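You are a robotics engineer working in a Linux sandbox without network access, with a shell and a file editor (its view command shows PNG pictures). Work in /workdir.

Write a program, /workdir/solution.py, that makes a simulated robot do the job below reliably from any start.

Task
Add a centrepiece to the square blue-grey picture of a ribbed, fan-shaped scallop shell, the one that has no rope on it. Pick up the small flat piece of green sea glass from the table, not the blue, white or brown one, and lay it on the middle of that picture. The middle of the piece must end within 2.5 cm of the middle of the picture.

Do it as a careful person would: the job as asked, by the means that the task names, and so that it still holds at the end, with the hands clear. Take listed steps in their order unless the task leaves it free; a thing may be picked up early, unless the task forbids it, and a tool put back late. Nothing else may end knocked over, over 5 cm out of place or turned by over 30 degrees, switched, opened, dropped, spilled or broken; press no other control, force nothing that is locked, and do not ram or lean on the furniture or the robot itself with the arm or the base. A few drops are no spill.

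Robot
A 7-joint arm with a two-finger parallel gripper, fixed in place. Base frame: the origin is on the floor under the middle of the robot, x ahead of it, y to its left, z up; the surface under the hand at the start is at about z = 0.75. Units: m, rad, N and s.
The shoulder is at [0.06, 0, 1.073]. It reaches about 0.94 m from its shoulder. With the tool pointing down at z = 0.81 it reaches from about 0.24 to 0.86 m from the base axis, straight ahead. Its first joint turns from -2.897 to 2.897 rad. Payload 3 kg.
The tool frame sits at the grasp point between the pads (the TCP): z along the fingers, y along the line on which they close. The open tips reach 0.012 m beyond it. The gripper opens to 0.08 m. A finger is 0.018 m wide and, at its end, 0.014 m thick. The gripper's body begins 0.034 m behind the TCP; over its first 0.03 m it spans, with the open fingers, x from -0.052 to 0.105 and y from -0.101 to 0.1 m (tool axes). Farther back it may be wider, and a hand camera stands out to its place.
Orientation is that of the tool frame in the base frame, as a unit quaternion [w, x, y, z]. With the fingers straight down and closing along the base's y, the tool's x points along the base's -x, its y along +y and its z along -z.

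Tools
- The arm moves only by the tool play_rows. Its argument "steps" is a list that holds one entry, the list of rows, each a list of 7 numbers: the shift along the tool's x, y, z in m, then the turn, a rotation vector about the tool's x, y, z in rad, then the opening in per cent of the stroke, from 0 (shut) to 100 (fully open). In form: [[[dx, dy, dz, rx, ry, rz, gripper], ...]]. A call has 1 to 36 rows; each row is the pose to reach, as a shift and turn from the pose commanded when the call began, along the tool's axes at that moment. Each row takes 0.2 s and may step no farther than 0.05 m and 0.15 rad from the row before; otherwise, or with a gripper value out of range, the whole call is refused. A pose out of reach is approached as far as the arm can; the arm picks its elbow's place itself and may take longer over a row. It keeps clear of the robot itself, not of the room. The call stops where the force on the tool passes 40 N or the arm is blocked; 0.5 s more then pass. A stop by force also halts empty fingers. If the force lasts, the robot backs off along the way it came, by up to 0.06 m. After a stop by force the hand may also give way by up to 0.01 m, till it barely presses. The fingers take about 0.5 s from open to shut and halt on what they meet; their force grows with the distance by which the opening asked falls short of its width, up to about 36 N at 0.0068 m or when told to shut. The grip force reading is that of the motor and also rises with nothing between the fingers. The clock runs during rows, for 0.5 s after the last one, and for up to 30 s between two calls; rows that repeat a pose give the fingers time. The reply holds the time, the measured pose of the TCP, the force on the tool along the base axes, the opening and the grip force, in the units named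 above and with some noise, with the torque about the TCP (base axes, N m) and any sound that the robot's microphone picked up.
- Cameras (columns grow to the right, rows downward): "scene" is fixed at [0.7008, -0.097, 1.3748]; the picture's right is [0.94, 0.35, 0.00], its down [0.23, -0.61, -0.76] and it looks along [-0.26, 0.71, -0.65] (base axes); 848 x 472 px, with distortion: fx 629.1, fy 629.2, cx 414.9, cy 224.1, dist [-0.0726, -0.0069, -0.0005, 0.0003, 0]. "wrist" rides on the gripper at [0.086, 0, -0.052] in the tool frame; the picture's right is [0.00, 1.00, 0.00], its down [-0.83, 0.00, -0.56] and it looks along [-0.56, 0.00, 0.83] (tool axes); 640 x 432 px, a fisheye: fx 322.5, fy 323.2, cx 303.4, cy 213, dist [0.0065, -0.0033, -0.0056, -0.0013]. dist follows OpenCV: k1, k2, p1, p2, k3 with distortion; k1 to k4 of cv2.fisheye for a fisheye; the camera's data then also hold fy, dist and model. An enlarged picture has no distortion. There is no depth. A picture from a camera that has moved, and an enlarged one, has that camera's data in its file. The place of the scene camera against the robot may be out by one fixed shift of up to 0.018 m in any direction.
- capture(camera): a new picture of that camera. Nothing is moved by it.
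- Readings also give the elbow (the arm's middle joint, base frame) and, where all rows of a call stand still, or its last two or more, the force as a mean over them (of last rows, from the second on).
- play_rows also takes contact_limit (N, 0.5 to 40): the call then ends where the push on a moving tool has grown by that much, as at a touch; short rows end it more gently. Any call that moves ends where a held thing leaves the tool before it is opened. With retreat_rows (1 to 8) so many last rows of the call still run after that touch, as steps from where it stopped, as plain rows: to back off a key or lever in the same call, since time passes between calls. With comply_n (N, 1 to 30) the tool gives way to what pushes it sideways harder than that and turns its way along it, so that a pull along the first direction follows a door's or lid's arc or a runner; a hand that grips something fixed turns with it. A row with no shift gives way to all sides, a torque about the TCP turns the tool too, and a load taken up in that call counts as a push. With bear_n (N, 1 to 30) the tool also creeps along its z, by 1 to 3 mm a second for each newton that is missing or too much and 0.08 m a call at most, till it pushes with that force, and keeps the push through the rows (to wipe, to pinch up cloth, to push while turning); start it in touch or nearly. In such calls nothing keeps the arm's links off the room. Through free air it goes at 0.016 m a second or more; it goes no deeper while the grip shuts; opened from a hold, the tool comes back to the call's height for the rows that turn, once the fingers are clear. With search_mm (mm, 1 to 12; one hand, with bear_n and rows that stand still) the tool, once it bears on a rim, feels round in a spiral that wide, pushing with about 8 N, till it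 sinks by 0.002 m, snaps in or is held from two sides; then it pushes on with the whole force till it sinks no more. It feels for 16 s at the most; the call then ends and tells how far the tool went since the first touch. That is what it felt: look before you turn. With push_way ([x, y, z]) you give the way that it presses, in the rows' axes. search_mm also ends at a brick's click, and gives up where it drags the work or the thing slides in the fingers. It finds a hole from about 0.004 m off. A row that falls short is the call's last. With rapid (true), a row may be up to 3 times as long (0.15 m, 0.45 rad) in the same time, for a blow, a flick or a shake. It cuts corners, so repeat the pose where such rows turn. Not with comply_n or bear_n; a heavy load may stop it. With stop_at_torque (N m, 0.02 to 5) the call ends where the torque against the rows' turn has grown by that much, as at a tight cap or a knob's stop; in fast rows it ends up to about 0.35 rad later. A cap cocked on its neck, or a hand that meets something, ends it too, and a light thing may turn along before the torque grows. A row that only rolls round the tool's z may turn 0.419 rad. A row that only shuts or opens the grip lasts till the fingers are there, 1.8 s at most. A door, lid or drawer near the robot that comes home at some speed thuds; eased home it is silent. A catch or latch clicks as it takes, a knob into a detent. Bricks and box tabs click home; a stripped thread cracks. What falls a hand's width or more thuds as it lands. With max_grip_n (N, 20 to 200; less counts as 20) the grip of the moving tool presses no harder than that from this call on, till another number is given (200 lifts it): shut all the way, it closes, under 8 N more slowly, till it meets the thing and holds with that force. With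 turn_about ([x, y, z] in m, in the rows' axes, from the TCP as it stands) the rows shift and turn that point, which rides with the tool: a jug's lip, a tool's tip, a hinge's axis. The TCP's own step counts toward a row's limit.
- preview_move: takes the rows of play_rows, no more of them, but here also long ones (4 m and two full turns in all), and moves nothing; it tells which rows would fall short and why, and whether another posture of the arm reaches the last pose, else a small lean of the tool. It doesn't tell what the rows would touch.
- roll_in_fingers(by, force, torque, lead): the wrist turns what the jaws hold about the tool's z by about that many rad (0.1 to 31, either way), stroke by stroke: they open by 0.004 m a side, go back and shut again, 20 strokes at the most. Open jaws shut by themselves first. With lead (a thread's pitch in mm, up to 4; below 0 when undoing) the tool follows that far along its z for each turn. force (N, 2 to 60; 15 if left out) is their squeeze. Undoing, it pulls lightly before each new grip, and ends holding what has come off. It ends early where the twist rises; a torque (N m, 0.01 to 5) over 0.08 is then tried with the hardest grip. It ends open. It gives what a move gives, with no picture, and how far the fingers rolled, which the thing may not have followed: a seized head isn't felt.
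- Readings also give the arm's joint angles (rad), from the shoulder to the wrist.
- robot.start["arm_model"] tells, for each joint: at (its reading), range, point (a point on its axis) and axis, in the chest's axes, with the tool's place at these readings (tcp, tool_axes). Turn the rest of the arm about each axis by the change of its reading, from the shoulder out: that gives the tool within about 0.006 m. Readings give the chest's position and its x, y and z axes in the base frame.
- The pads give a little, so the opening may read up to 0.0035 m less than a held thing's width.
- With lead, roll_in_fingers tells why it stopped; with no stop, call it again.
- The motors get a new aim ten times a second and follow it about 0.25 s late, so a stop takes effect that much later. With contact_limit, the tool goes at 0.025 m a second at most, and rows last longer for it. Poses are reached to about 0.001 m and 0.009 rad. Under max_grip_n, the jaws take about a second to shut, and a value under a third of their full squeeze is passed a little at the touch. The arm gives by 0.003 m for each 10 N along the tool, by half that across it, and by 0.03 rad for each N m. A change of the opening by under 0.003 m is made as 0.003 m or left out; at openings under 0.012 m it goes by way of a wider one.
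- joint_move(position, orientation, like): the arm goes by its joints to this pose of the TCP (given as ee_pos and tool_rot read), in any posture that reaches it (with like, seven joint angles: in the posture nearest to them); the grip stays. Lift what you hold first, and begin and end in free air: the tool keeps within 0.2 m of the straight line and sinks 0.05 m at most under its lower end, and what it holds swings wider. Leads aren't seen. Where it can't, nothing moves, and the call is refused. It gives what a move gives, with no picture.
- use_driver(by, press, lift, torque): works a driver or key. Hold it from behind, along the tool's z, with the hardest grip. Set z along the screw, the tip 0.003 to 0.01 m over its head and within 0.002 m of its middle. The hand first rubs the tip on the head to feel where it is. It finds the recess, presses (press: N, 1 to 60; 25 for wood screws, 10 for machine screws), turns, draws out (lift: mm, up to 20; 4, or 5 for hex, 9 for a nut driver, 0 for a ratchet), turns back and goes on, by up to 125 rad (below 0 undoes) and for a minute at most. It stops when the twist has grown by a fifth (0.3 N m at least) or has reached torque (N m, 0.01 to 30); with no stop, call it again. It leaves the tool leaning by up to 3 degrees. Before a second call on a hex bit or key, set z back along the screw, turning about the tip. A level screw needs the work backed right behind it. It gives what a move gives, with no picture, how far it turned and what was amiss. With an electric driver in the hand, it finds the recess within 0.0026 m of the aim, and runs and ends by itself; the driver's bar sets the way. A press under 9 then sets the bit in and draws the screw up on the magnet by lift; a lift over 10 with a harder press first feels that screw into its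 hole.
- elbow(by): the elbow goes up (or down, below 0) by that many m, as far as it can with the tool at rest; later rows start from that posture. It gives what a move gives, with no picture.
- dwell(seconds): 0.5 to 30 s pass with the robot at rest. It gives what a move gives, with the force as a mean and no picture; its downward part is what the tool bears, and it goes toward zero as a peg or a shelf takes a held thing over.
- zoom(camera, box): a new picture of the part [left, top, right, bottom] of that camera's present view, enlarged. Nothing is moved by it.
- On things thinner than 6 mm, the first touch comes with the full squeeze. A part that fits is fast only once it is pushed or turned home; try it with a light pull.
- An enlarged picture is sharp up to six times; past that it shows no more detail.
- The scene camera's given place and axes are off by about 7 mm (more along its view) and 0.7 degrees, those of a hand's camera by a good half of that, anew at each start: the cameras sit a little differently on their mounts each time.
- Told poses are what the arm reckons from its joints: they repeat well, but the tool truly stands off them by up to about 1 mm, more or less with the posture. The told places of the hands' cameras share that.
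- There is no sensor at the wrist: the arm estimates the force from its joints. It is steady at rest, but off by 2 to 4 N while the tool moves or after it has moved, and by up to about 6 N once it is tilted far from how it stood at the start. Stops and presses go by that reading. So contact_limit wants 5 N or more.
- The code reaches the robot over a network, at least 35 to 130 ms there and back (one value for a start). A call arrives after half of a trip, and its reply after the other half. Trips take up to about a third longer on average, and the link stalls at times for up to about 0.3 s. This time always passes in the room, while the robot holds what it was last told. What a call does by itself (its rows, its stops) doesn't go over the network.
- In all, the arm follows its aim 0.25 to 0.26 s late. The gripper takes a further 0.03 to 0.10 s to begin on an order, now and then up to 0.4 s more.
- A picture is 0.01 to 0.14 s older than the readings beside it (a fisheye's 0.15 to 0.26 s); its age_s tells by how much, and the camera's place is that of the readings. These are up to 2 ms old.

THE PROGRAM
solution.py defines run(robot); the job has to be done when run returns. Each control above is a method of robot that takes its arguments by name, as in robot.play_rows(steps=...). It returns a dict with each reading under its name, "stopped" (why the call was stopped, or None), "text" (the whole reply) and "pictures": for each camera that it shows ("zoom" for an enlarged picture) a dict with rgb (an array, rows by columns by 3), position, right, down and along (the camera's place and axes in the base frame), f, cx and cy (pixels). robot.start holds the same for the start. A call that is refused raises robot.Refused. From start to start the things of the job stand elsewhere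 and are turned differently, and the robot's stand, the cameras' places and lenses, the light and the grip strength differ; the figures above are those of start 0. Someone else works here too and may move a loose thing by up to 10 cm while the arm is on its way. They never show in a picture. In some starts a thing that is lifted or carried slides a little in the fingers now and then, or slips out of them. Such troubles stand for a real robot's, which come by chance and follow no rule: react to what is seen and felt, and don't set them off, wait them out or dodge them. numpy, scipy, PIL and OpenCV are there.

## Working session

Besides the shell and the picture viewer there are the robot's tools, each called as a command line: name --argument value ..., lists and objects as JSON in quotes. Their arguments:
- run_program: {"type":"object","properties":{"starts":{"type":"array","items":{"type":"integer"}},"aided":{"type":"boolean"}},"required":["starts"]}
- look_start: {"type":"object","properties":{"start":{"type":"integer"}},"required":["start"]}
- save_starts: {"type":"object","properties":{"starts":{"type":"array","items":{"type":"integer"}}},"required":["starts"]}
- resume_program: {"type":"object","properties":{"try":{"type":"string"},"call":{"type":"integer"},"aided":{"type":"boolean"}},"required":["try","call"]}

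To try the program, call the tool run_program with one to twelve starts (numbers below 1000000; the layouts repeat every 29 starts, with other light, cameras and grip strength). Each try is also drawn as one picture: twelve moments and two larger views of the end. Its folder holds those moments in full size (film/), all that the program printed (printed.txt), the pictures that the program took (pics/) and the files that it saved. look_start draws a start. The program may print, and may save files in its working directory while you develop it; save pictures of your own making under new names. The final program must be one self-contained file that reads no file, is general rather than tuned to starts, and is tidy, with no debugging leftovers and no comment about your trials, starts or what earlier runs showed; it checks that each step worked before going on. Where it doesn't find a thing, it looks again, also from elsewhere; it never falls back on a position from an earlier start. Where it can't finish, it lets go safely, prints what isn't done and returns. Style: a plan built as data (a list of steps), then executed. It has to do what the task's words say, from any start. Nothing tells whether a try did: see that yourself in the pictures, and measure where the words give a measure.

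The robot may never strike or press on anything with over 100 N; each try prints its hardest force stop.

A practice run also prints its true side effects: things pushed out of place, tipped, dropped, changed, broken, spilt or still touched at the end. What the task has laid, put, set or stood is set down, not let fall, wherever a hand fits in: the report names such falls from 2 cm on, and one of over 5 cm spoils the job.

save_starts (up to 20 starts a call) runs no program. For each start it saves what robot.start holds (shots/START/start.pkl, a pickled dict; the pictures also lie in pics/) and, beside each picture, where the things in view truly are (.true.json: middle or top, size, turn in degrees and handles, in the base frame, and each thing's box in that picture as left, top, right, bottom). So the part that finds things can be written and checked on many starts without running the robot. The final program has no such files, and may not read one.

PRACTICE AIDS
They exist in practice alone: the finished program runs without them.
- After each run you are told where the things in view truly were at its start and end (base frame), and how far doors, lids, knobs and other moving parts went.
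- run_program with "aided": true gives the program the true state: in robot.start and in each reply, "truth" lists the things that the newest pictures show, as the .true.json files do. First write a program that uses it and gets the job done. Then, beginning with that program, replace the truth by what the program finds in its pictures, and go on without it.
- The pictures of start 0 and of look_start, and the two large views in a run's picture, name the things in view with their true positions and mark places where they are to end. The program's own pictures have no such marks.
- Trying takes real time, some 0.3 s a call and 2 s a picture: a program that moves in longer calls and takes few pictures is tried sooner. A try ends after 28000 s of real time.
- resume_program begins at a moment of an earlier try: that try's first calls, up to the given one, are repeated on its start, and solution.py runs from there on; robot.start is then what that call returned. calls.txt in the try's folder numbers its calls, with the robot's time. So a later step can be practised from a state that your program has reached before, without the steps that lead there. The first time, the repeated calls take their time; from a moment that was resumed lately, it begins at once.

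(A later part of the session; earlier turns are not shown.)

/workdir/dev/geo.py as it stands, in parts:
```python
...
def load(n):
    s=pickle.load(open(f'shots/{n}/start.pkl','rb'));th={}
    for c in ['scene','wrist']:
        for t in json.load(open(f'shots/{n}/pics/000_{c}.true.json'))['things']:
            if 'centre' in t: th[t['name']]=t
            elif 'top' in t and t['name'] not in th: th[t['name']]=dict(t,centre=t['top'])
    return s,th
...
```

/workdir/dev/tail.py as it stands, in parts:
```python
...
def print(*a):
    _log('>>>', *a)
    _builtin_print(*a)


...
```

run_program --starts '[101,49,52,56,1003,20417,333,7777,90210,481516,654321,999983]'

```text
start 101: the program ran to its end; ended at 107 s after 70 calls; force stops 0; side effects: none; picture: runs/025_start101/film.png
truly, at the start (base frame, m): green sea glass middle [0.529, 0.614, 0.753], turned 21.0 degrees; scallop canvas top [0.662, 0.435, 0.767], turned -180.0 degrees; scallop canvas middle [0.662, 0.435, 0.761], turned -180.0 degrees; blue sea glass middle [0.481, 0.55, 0.753], turned -180.0 degrees; nautilus picture middle [0.271, 0.509, 0.761], turned -177.0 degrees
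truly, at the end (base frame, m): green sea glass middle [0.661, 0.438, 0.772], turned 88.0 degrees; scallop canvas top [0.662, 0.435, 0.767], turned -179.0 degrees; scallop canvas middle [0.662, 0.435, 0.761], turned -179.0 degrees; black cup middle [0.682, 0.617, 0.772], turned -180.0 degrees; blue sea glass middle [0.481, 0.55, 0.753], turned -180.0 degrees; paper plate middle [0.881, 0.598, 0.758], turned -180.0 degrees; teaspoon middle [0.735, 0.785, 0.757], turned -30.0 degrees; hanging rope middle [0.338, 0.622, 0.772]; white scallop shell middle [0.555, 0.81, 0.756], turned 150.0 degrees; pink scallop shell middle [0.63, 0.825, 0.756], turned -165.0 degrees; black brush middle [0.802, 0.805, 0.755], turned -41.0 degrees; nautilus picture middle [0.271, 0.509, 0.761], turned -177.0 degrees; bamboo skewer middle [1.05, 0.48, 0.762], turned -124.0 degrees; auger shell middle [0.452, 0.784, 0.757], turned -160.0 degrees; rope knot middle [0.277, 0.609, 0.78], turned 180.0 degrees; crushed glass jar middle [1.057, 0.633, 0.809], turned -172.0 degrees
carry: the glass slipped out of the fingers
Done: the green sea glass lies 0.3 cm from the middle of the scallop picture.

start 49: the program ran to its end; ended at 58 s after 36 calls; force stops 0; side effects: none; picture: runs/025_start49/film.png
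truly, at the start (base frame, m): green sea glass middle [0.299, 0.259, 0.753], turned 55.0 degrees; scallop canvas top [0.612, 0.384, 0.767], turned -180.0 degrees
truly, at the end (base frame, m): green sea glass middle [0.614, 0.384, 0.772], turned 56.0 degrees; scallop canvas top [0.614, 0.384, 0.767], turned -180.0 degrees; scallop canvas middle [0.614, 0.384, 0.761], turned -180.0 degrees; black cup middle [0.632, 0.566, 0.772], turned 180.0 degrees; blue sea glass middle [0.431, 0.5, 0.753], turned 180.0 degrees; paper plate middle [0.831, 0.548, 0.758], turned 180.0 degrees; teaspoon middle [0.685, 0.735, 0.757], turned -30.0 degrees; white scallop shell middle [0.505, 0.76, 0.756], turned 150.0 degrees; pink scallop shell middle [0.58, 0.774, 0.756], turned -165.0 degrees; black brush middle [0.752, 0.755, 0.755], turned -41.0 degrees; bamboo skewer middle [1.0, 0.429, 0.762], turned -124.0 degrees; nautilus picture middle [0.221, 0.459, 0.761], turned -177.0 degrees; crushed glass jar lid middle [1.008, 0.583, 0.865], turned -172.0 degrees; crushed glass jar middle [1.008, 0.583, 0.809], turned -172.0 degrees
Done: the green sea glass lies 0.1 cm from the middle of the scallop picture.

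start 52: the program ran to its end; ended at 57 s after 36 calls; force stops 0; side effects: none; picture: runs/025_start52/film.png
truly, at the start (base frame, m): green sea glass middle [0.445, 0.635, 0.753], turned 57.0 degrees; scallop canvas top [0.612, 0.434, 0.767], turned -180.0 degrees; scallop canvas middle [0.612, 0.434, 0.761], turned -180.0 degrees; blue sea glass middle [0.431, 0.55, 0.753], turned 180.0 degrees
truly, at the end (base frame, m): green sea glass middle [0.614, 0.435, 0.773], turned 36.0 degrees; scallop canvas top [0.612, 0.434, 0.767], turned -180.0 degrees; scallop canvas middle [0.612, 0.434, 0.761], turned -180.0 degrees; black cup middle [0.632, 0.616, 0.772], turned 180.0 degrees; blue sea glass middle [0.431, 0.55, 0.753], turned 180.0 degrees; paper plate middle [0.831, 0.598, 0.758], turned 180.0 degrees; teaspoon middle [0.685, 0.785, 0.757], turned -30.0 degrees; white scallop shell middle [0.505, 0.81, 0.756], turned 150.0 degrees; pink scallop shell middle [0.58, 0.824, 0.756], turned -165.0 degrees; black brush middle [0.752, 0.805, 0.755], turned -41.0 degrees; bamboo skewer middle [1.0, 0.479, 0.762], turned -124.0 degrees; nautilus picture middle [0.221, 0.509, 0.761], turned -177.0 degrees; auger shell middle [0.403, 0.784, 0.757], turned -160.0 degrees; crushed glass jar lid middle [1.008, 0.633, 0.865], turned -172.0 degrees; crushed glass jar middle [1.008, 0.633, 0.809], turned -172.0 degrees
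Done: the green sea glass lies 0.1 cm from the middle of the scallop picture.

start 56: the program ran to its end; ended at 57 s after 36 calls; force stops 0; side effects: none; picture: runs/025_start56/film.png
truly, at the start (base frame, m): green sea glass middle [0.526, 0.562, 0.753], turned 77.0 degrees; scallop canvas top [0.612, 0.385, 0.767], turned -180.0 degrees; nautilus picture middle [0.221, 0.459, 0.761], turned -177.0 degrees; rope knot middle [0.227, 0.559, 0.78], turned 180.0 degrees; hanging rope middle [0.288, 0.572, 0.772]; hanging rope middle [0.179, 0.603, 0.76]; blue sea glass middle [0.431, 0.5, 0.753], turned -180.0 degrees
truly, at the end (base frame, m): green sea glass middle [0.613, 0.385, 0.772], turned 60.0 degrees; scallop canvas top [0.612, 0.384, 0.767], turned -180.0 degrees; scallop canvas middle [0.612, 0.384, 0.761], turned -180.0 degrees; black cup middle [0.632, 0.567, 0.772], turned -180.0 degrees; blue sea glass middle [0.431, 0.5, 0.753], turned -180.0 degrees; paper plate middle [0.831, 0.548, 0.758], turned -180.0 degrees; teaspoon middle [0.685, 0.735, 0.757], turned -30.0 degrees; hanging rope middle [0.288, 0.572, 0.772]; white scallop shell middle [0.505, 0.76, 0.756], turned 150.0 degrees; pink scallop shell middle [0.58, 0.775, 0.756], turned -165.0 degrees; black brush middle [0.752, 0.755, 0.755], turned -41.0 degrees; bamboo skewer middle [1.0, 0.43, 0.762], turned -124.0 degrees; nautilus picture middle [0.221, 0.459, 0.761], turned -177.0 degrees; rope knot middle [0.227, 0.559, 0.78], turned 180.0 degrees; crushed glass jar middle [1.007, 0.583, 0.809], turned -172.0 degrees
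Done: the green sea glass lies 0.1 cm from the middle of the scallop picture.

start 1003: the program ran to its end; ended at 61 s after 36 calls; force stops 0; side effects: none; picture: runs/025_start1003/film.png
truly, at the start (base frame, m): green sea glass middle [0.402, 0.609, 0.753], turned -32.0 degrees; scallop canvas top [0.612, 0.435, 0.767], turned -180.0 degrees
truly, at the end (base frame, m): green sea glass middle [0.611, 0.433, 0.772], turned -58.0 degrees; scallop canvas top [0.612, 0.434, 0.767], turned -179.0 degrees; scallop canvas middle [0.612, 0.434, 0.761], turned -179.0 degrees; black cup middle [0.632, 0.617, 0.772], turned -180.0 degrees; blue sea glass middle [0.431, 0.55, 0.753], turned -180.0 degrees; paper plate middle [0.831, 0.598, 0.758], turned -180.0 degrees; teaspoon middle [0.685, 0.785, 0.757], turned -30.0 degrees; hanging rope middle [0.288, 0.622, 0.772]; white scallop shell middle [0.505, 0.81, 0.756], turned 150.0 degrees; pink scallop shell middle [0.58, 0.825, 0.756], turned -165.0 degrees; black brush middle [0.752, 0.805, 0.755], turned -41.0 degrees; nautilus picture middle [0.221, 0.509, 0.761], turned -177.0 degrees; bamboo skewer middle [1.0, 0.48, 0.762], turned -124.0 degrees; auger shell middle [0.402, 0.784, 0.757], turned -160.0 degrees; crushed glass jar lid middle [1.007, 0.633, 0.865], turned -172.0 degrees
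Done: the green sea glass lies 0.1 cm from the middle of the scallop picture.

start 20417: the program ran to its end; ended at 55 s after 36 calls; force stops 0; side effects: none; picture: runs/025_start20417/film.png
truly, at the start (base frame, m): green sea glass middle [0.459, 0.46, 0.753], turned -112.0 degrees; scallop canvas top [0.612, 0.434, 0.767], turned -180.0 degrees; rope knot middle [0.227, 0.609, 0.78], turned 180.0 degrees; nautilus picture middle [0.221, 0.509, 0.761], turned -177.0 degrees; hanging rope middle [0.179, 0.653, 0.76]; hanging rope middle [0.288, 0.622, 0.772]; brown sea glass middle [0.064, 0.776, 0.753], turned -39.0 degrees; blue sea glass middle [0.431, 0.55, 0.753], turned 180.0 degrees; sand dollar middle [0.285, 0.8, 0.754], turned 180.0 degrees; dried starfish middle [0.207, 0.844, 0.755], turned -170.0 degrees; white sea glass middle [0.129, 0.864, 0.753], turned -86.0 degrees; auger shell middle [0.403, 0.784, 0.757], turned -160.0 degrees
truly, at the end (base frame, m): green sea glass middle [0.608, 0.435, 0.772], turned -125.0 degrees; scallop canvas top [0.612, 0.434, 0.767], turned -180.0 degrees; scallop canvas middle [0.612, 0.434, 0.761], turned -180.0 degrees; black cup middle [0.632, 0.616, 0.772], turned 180.0 degrees; blue sea glass middle [0.431, 0.55, 0.753], turned 180.0 degrees; paper plate middle [0.831, 0.598, 0.758], turned 180.0 degrees; teaspoon middle [0.685, 0.785, 0.757], turned -30.0 degrees; hanging rope middle [0.288, 0.622, 0.772]; white scallop shell middle [0.505, 0.81, 0.756], turned 150.0 degrees; pink scallop shell middle [0.58, 0.824, 0.756], turned -165.0 degrees; black brush middle [0.752, 0.805, 0.755], turned -41.0 degrees; nautilus picture middle [0.221, 0.509, 0.761], turned -177.0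 degrees; bamboo skewer middle [1.0, 0.479, 0.762], turned -124.0 degrees; rope knot middle [0.227, 0.609, 0.78], turned 180.0 degrees
Done: the green sea glass lies 0.4 cm from the middle of the scallop picture.

start 333: the program ran to its end; ended at 76 s after 50 calls; force stops 0; side effects: none; picture: runs/025_start333/film.png
truly, at the start (base frame, m): green sea glass middle [0.529, 0.614, 0.753], turned 21.0 degrees; scallop canvas top [0.662, 0.434, 0.767], turned -180.0 degrees
truly, at the end (base frame, m): green sea glass middle [0.663, 0.435, 0.773], turned 9.0 degrees; scallop canvas top [0.662, 0.434, 0.767], turned -180.0 degrees; scallop canvas middle [0.662, 0.434, 0.761], turned -180.0 degrees; black cup middle [0.682, 0.616, 0.772], turned 180.0 degrees; blue sea glass middle [0.481, 0.55, 0.753], turned 180.0 degrees; paper plate middle [0.881, 0.598, 0.758], turned 180.0 degrees; teaspoon middle [0.735, 0.785, 0.757], turned -30.0 degrees; hanging rope middle [0.338, 0.622, 0.772]; bamboo skewer middle [1.05, 0.479, 0.762], turned -124.0 degrees; black brush middle [0.802, 0.805, 0.755], turned -41.0 degrees; pink scallop shell middle [0.63, 0.824, 0.756], turned -165.0 degrees; white scallop shell middle [0.555, 0.81, 0.756], turned 150.0 degrees; nautilus picture middle [0.271, 0.509, 0.761], turned -177.0 degrees; crushed glass jar lid middle [1.058, 0.633, 0.865], turned -172.0 degrees; auger shell middle [0.453, 0.784, 0.757], turned -160.0 degrees; crushed glass jar middle [1.058, 0.633, 0.809], turned -172.0 degrees
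line up: the glass has been moved
Done: the green sea glass lies 0.2 cm from the middle of the scallop picture.

start 7777: the program ran to its end; ended at 76 s after 50 calls; force stops 0; side effects: none; picture: runs/025_start7777/film.png
truly, at the start (base frame, m): green sea glass middle [0.42, 0.599, 0.753], turned 155.0 degrees; scallop canvas top [0.612, 0.435, 0.767], turned -180.0 degrees
truly, at the end (base frame, m): green sea glass middle [0.611, 0.435, 0.772], turned 144.0 degrees; scallop canvas top [0.612, 0.435, 0.767], turned -180.0 degrees; scallop canvas middle [0.612, 0.435, 0.761], turned -180.0 degrees; black cup middle [0.632, 0.617, 0.772], turned -180.0 degrees; blue sea glass middle [0.431, 0.55, 0.753], turned -180.0 degrees; paper plate middle [0.831, 0.598, 0.758], turned -180.0 degrees; teaspoon middle [0.685, 0.785, 0.757], turned -30.0 degrees; hanging rope middle [0.288, 0.622, 0.772]; bamboo skewer middle [1.0, 0.48, 0.762], turned -124.0 degrees; black brush middle [0.752, 0.805, 0.755], turned -41.0 degrees; pink scallop shell middle [0.58, 0.825, 0.756], turned -165.0 degrees; white scallop shell middle [0.505, 0.81, 0.756], turned 150.0 degrees; nautilus picture middle [0.221, 0.509, 0.761], turned -177.0 degrees; auger shell middle [0.402, 0.784, 0.757], turned -160.0 degrees; crushed glass jar lid middle [1.007, 0.633, 0.865], turned -172.0 degrees; crushed glass jar middle [1.007, 0.633, 0.809], turned -172.0 degrees
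line up: the glass does not show where it was measured
Done: the green sea glass lies 0.0 cm from the middle of the scallop picture.

start 90210: the program ran to its end; ended at 56 s after 36 calls; force stops 0; side effects: none; picture: runs/025_start90210/film.png
truly, at the start (base frame, m): green sea glass middle [0.299, 0.259, 0.753], turned 55.0 degrees; scallop canvas top [0.612, 0.385, 0.767], turned -180.0 degrees; scallop canvas middle [0.612, 0.385, 0.761], turned -180.0 degrees; blue sea glass middle [0.431, 0.5, 0.753], turned -180.0 degrees
truly, at the end (base frame, m): green sea glass middle [0.615, 0.385, 0.772], turned 44.0 degrees; scallop canvas top [0.614, 0.384, 0.767], turned -180.0 degrees; scallop canvas middle [0.614, 0.384, 0.761], turned -180.0 degrees; black cup middle [0.632, 0.567, 0.772], turned -180.0 degrees; blue sea glass middle [0.431, 0.5, 0.753], turned -180.0 degrees; paper plate middle [0.831, 0.548, 0.758], turned -180.0 degrees; teaspoon middle [0.685, 0.735, 0.757], turned -30.0 degrees; hanging rope middle [0.288, 0.572, 0.772]; pink scallop shell middle [0.58, 0.775, 0.756], turned -165.0 degrees; white scallop shell middle [0.505, 0.76, 0.756], turned 150.0 degrees; black brush middle [0.752, 0.755, 0.755], turned -41.0 degrees; bamboo skewer middle [1.0, 0.43, 0.762], turned -124.0 degrees; nautilus picture middle [0.221, 0.459, 0.761], turned -177.0 degrees; crushed glass jar lid middle [1.007, 0.583, 0.865], turned -172.0 degrees; crushed glass jar middle [1.007, 0.583, 0.809], turned -172.0 degrees
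Done: the green sea glass lies 0.1 cm from the middle of the scallop picture.

start 481516: the program ran to its end; ended at 82 s after 50 calls; force stops 0; side effects: none; picture: runs/025_start481516/film.png
truly, at the start (base frame, m): green sea glass middle [0.476, 0.559, 0.753], turned 137.0 degrees; scallop canvas top [0.662, 0.384, 0.767], turned -180.0 degrees; nautilus picture middle [0.271, 0.459, 0.761], turned -177.0 degrees; rope knot middle [0.277, 0.559, 0.78], turned 180.0 degrees; hanging rope middle [0.229, 0.603, 0.76]; hanging rope middle [0.338, 0.572, 0.772]; brown sea glass middle [0.114, 0.726, 0.753], turned -39.0 degrees
truly, at the end (base frame, m): green sea glass middle [0.662, 0.385, 0.772], turned 98.0 degrees; scallop canvas top [0.662, 0.384, 0.767], turned -180.0 degrees; scallop canvas middle [0.662, 0.384, 0.761], turned -180.0 degrees; black cup middle [0.682, 0.566, 0.772], turned 180.0 degrees; blue sea glass middle [0.481, 0.5, 0.753], turned 180.0 degrees; paper plate middle [0.881, 0.548, 0.758], turned 180.0 degrees; teaspoon middle [0.735, 0.735, 0.757], turned -30.0 degrees; hanging rope middle [0.338, 0.572, 0.772]; white scallop shell middle [0.555, 0.76, 0.756], turned 150.0 degrees; pink scallop shell middle [0.63, 0.774, 0.756], turned -165.0 degrees; black brush middle [0.802, 0.755, 0.755], turned -41.0 degrees; bamboo skewer middle [1.05, 0.429, 0.762], turned -124.0 degrees; nautilus picture middle [0.271, 0.459, 0.761], turned -177.0 degrees; auger shell middle [0.452, 0.734, 0.757], turned -160.0 degrees; rope knot middle [0.277, 0.559, 0.78], turned 180.0 degrees; crushed glass jar lid middle [1.058, 0.583, 0.865], turned -172.0 degrees
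line up: the glass does not show where it was measured
Done: the green sea glass lies 0.1 cm from the middle of the scallop picture.

start 654321: the program ran to its end; ended at 54 s after 36 calls; force stops 0; side effects: none; picture: runs/025_start654321/film.png
truly, at the start (base frame, m): green sea glass middle [0.445, 0.635, 0.753], turned 57.0 degrees; scallop canvas top [0.612, 0.435, 0.767], turned -180.0 degrees; blue sea glass middle [0.431, 0.55, 0.753], turned -180.0 degrees; nautilus picture middle [0.221, 0.509, 0.761], turned -177.0 degrees; hanging rope middle [0.288, 0.622, 0.772]; rope knot middle [0.227, 0.609, 0.78], turned 180.0 degrees; scallop canvas middle [0.612, 0.435, 0.761], turned -180.0 degrees; hanging rope middle [0.179, 0.653, 0.76]; black cup middle [0.632, 0.617, 0.772], turned -180.0 degrees; auger shell middle [0.402, 0.784, 0.757], turned -160.0 degrees
truly, at the end (base frame, m): green sea glass middle [0.617, 0.433, 0.772], turned 36.0 degrees; scallop canvas top [0.617, 0.432, 0.767], turned -179.0 degrees; scallop canvas middle [0.617, 0.432, 0.761], turned -179.0 degrees; black cup middle [0.632, 0.617, 0.772], turned -180.0 degrees; blue sea glass middle [0.431, 0.55, 0.753], turned -180.0 degrees; paper plate middle [0.831, 0.598, 0.758], turned -180.0 degrees; teaspoon middle [0.685, 0.785, 0.757], turned -30.0 degrees; pink scallop shell middle [0.58, 0.825, 0.756], turned -165.0 degrees; white scallop shell middle [0.505, 0.81, 0.756], turned 150.0 degrees; black brush middle [0.752, 0.805, 0.755], turned -41.0 degrees; bamboo skewer middle [1.0, 0.48, 0.762], turned -124.0 degrees; nautilus picture middle [0.221, 0.509, 0.761], turned -177.0 degrees; auger shell middle [0.402, 0.784, 0.757], turned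 -160.0 degrees; crushed glass jar middle [1.007, 0.633, 0.809], turned -172.0 degrees
Done: the green sea glass lies 0.1 cm from the middle of the scallop picture.

start 999983: the program ran to its end; ended at 54 s after 36 calls; force stops 0; side effects: none; picture: runs/025_start999983/film.png
truly, at the start (base frame, m): green sea glass middle [0.42, 0.598, 0.753], turned 155.0 degrees; scallop canvas top [0.612, 0.434, 0.767], turned -180.0 degrees; blue sea glass middle [0.431, 0.55, 0.753], turned 180.0 degrees; scallop canvas middle [0.612, 0.434, 0.761], turned -180.0 degrees; nautilus picture middle [0.221, 0.509, 0.761], turned -177.0 degrees; hanging rope middle [0.288, 0.622, 0.772]; rope knot middle [0.227, 0.609, 0.78], turned 180.0 degrees; black cup middle [0.632, 0.616, 0.772], turned 180.0 degrees; hanging rope middle [0.179, 0.653, 0.76]
truly, at the end (base frame, m): green sea glass middle [0.614, 0.434, 0.772], turned 135.0 degrees; scallop canvas top [0.612, 0.434, 0.767], turned -180.0 degrees; scallop canvas middle [0.612, 0.434, 0.761], turned -180.0 degrees; black cup middle [0.632, 0.616, 0.772], turned 180.0 degrees; blue sea glass middle [0.431, 0.55, 0.753], turned 180.0 degrees; paper plate middle [0.831, 0.598, 0.758], turned 180.0 degrees; teaspoon middle [0.685, 0.785, 0.757], turned -30.0 degrees; bamboo skewer middle [1.0, 0.479, 0.762], turned -124.0 degrees; hanging rope middle [0.288, 0.622, 0.772]; black brush middle [0.752, 0.805, 0.755], turned -41.0 degrees; pink scallop shell middle [0.58, 0.824, 0.756], turned -165.0 degrees; white scallop shell middle [0.505, 0.81, 0.756], turned 150.0 degrees; nautilus picture middle [0.221, 0.509, 0.761], turned -177.0 degrees; crushed glass jar lid middle [1.008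, 0.633, 0.865], turned -172.0 degrees; auger shell middle [0.403, 0.784, 0.757], turned -160.0 degrees; crushed glass jar middle [1.008, 0.633, 0.809], turned -172.0 degrees
Done: the green sea glass lies 0.3 cm from the middle of the scallop picture.
```

```bash
cd /workdir; python3 - <<'E'
import glob,json,numpy as np
from PIL import Image,ImageDraw
ds=sorted(glob.glob('runs/021_*'))+sorted(glob.glob('runs/025_*'))
W=Image.new('RGB',(7*220,3*190))
for i,d in enumerate(ds):
    f=sorted(glob.glob(d+'/pics/*wrist.png'))[-1]
    im=Image.open(f).convert('RGB').crop((90,0,530,380)).resize((220,190),Image.LANCZOS)
    ImageDraw.Draw(im).text((3,3),d.split('start')[1],fill=(255,0,0))
    W.paste(im,((i%7)*220,(i//7)*190))
W.save('dev/a.png')
for d in ('021_start22','021_start28','025_start333','025_start7777','025_start481516'):
    low=[]
    for f in sorted(glob.glob(f'runs/{d}/pics/*wrist.json')):
        j=json.load(open(f)); p=np.array(j['position']); r,dn,al=(np.array(j[k]) for k in ('right','down','along'))
        if p[2]<0.87:
            x=-0.83*dn-0.56*al; z=-0.56*dn+0.83*al
            low.append(np.round(p-0.086*x+0.052*z,3).tolist())
    print(d,low[:3])
E
cmp solution.py runs/025_start101/solution.py && echo "solution.py is the tested file"
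```

```text
021_start22 [[0.397, 0.541, 0.8], [0.462, 0.54, 0.801], [0.461, 0.541, 0.763]]
021_start28 [[0.475, 0.496, 0.801], [0.486, 0.549, 0.8], [0.487, 0.549, 0.763]]
025_start333 [[0.527, 0.613, 0.801], [0.524, 0.543, 0.801], [0.524, 0.543, 0.763]]
025_start7777 [[0.421, 0.596, 0.801], [0.468, 0.643, 0.801], [0.468, 0.643, 0.762]]
025_start481516 [[0.476, 0.558, 0.801], [0.435, 0.643, 0.8], [0.436, 0.643, 0.764]]
solution.py is the tested file
```

View /workdir/dev/a.png

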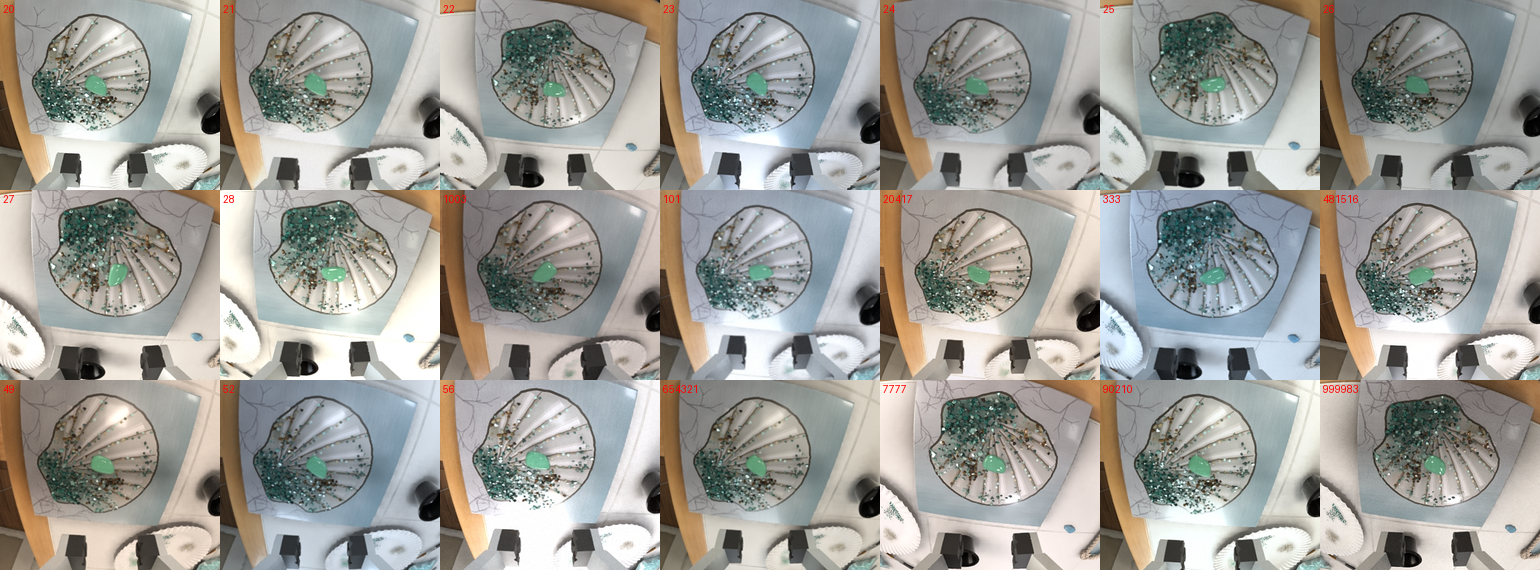

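View /workdir/runs/025_start101/film.png

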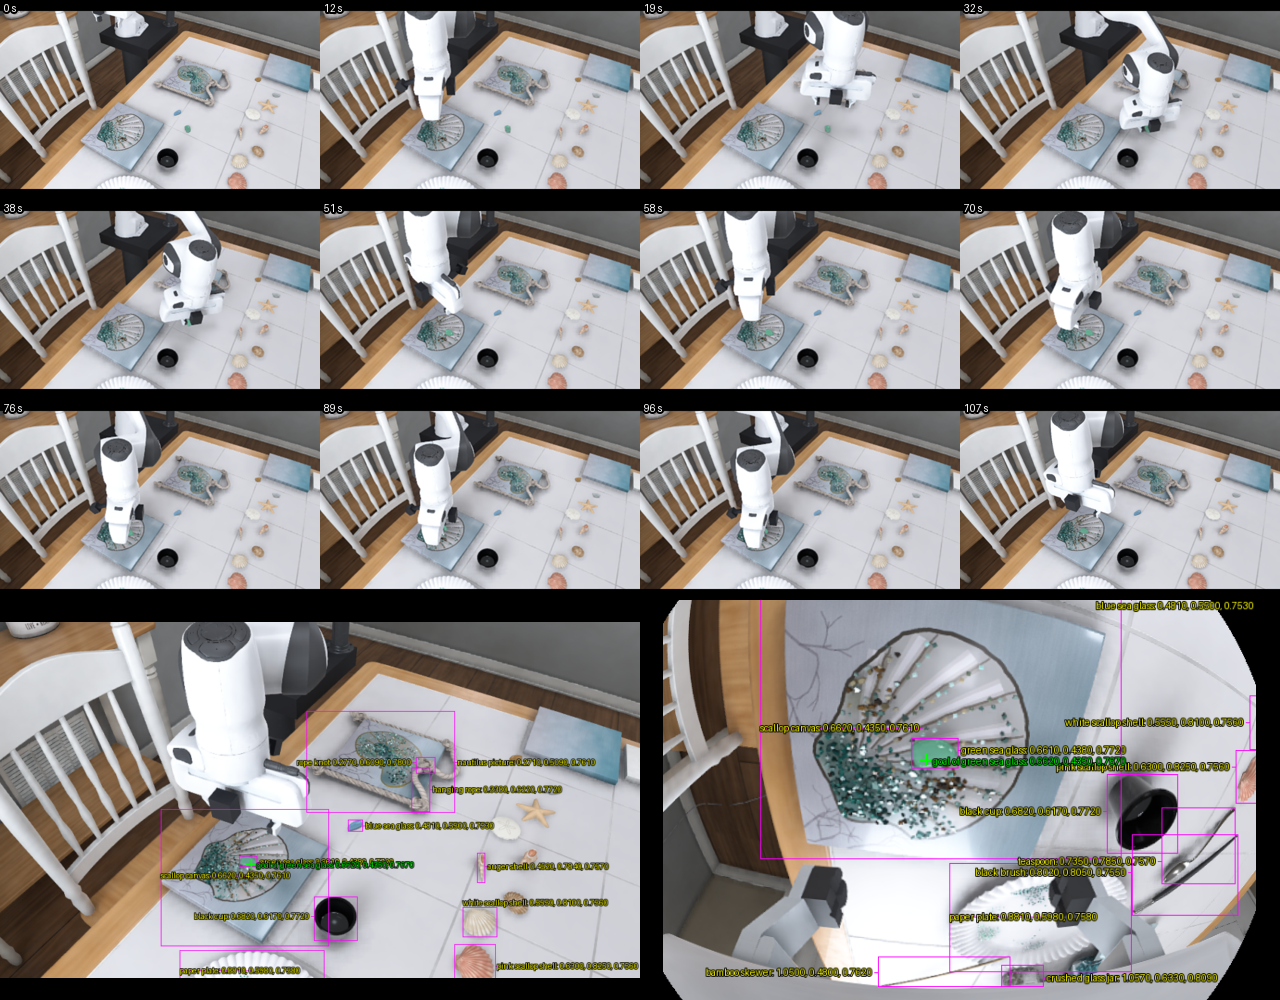

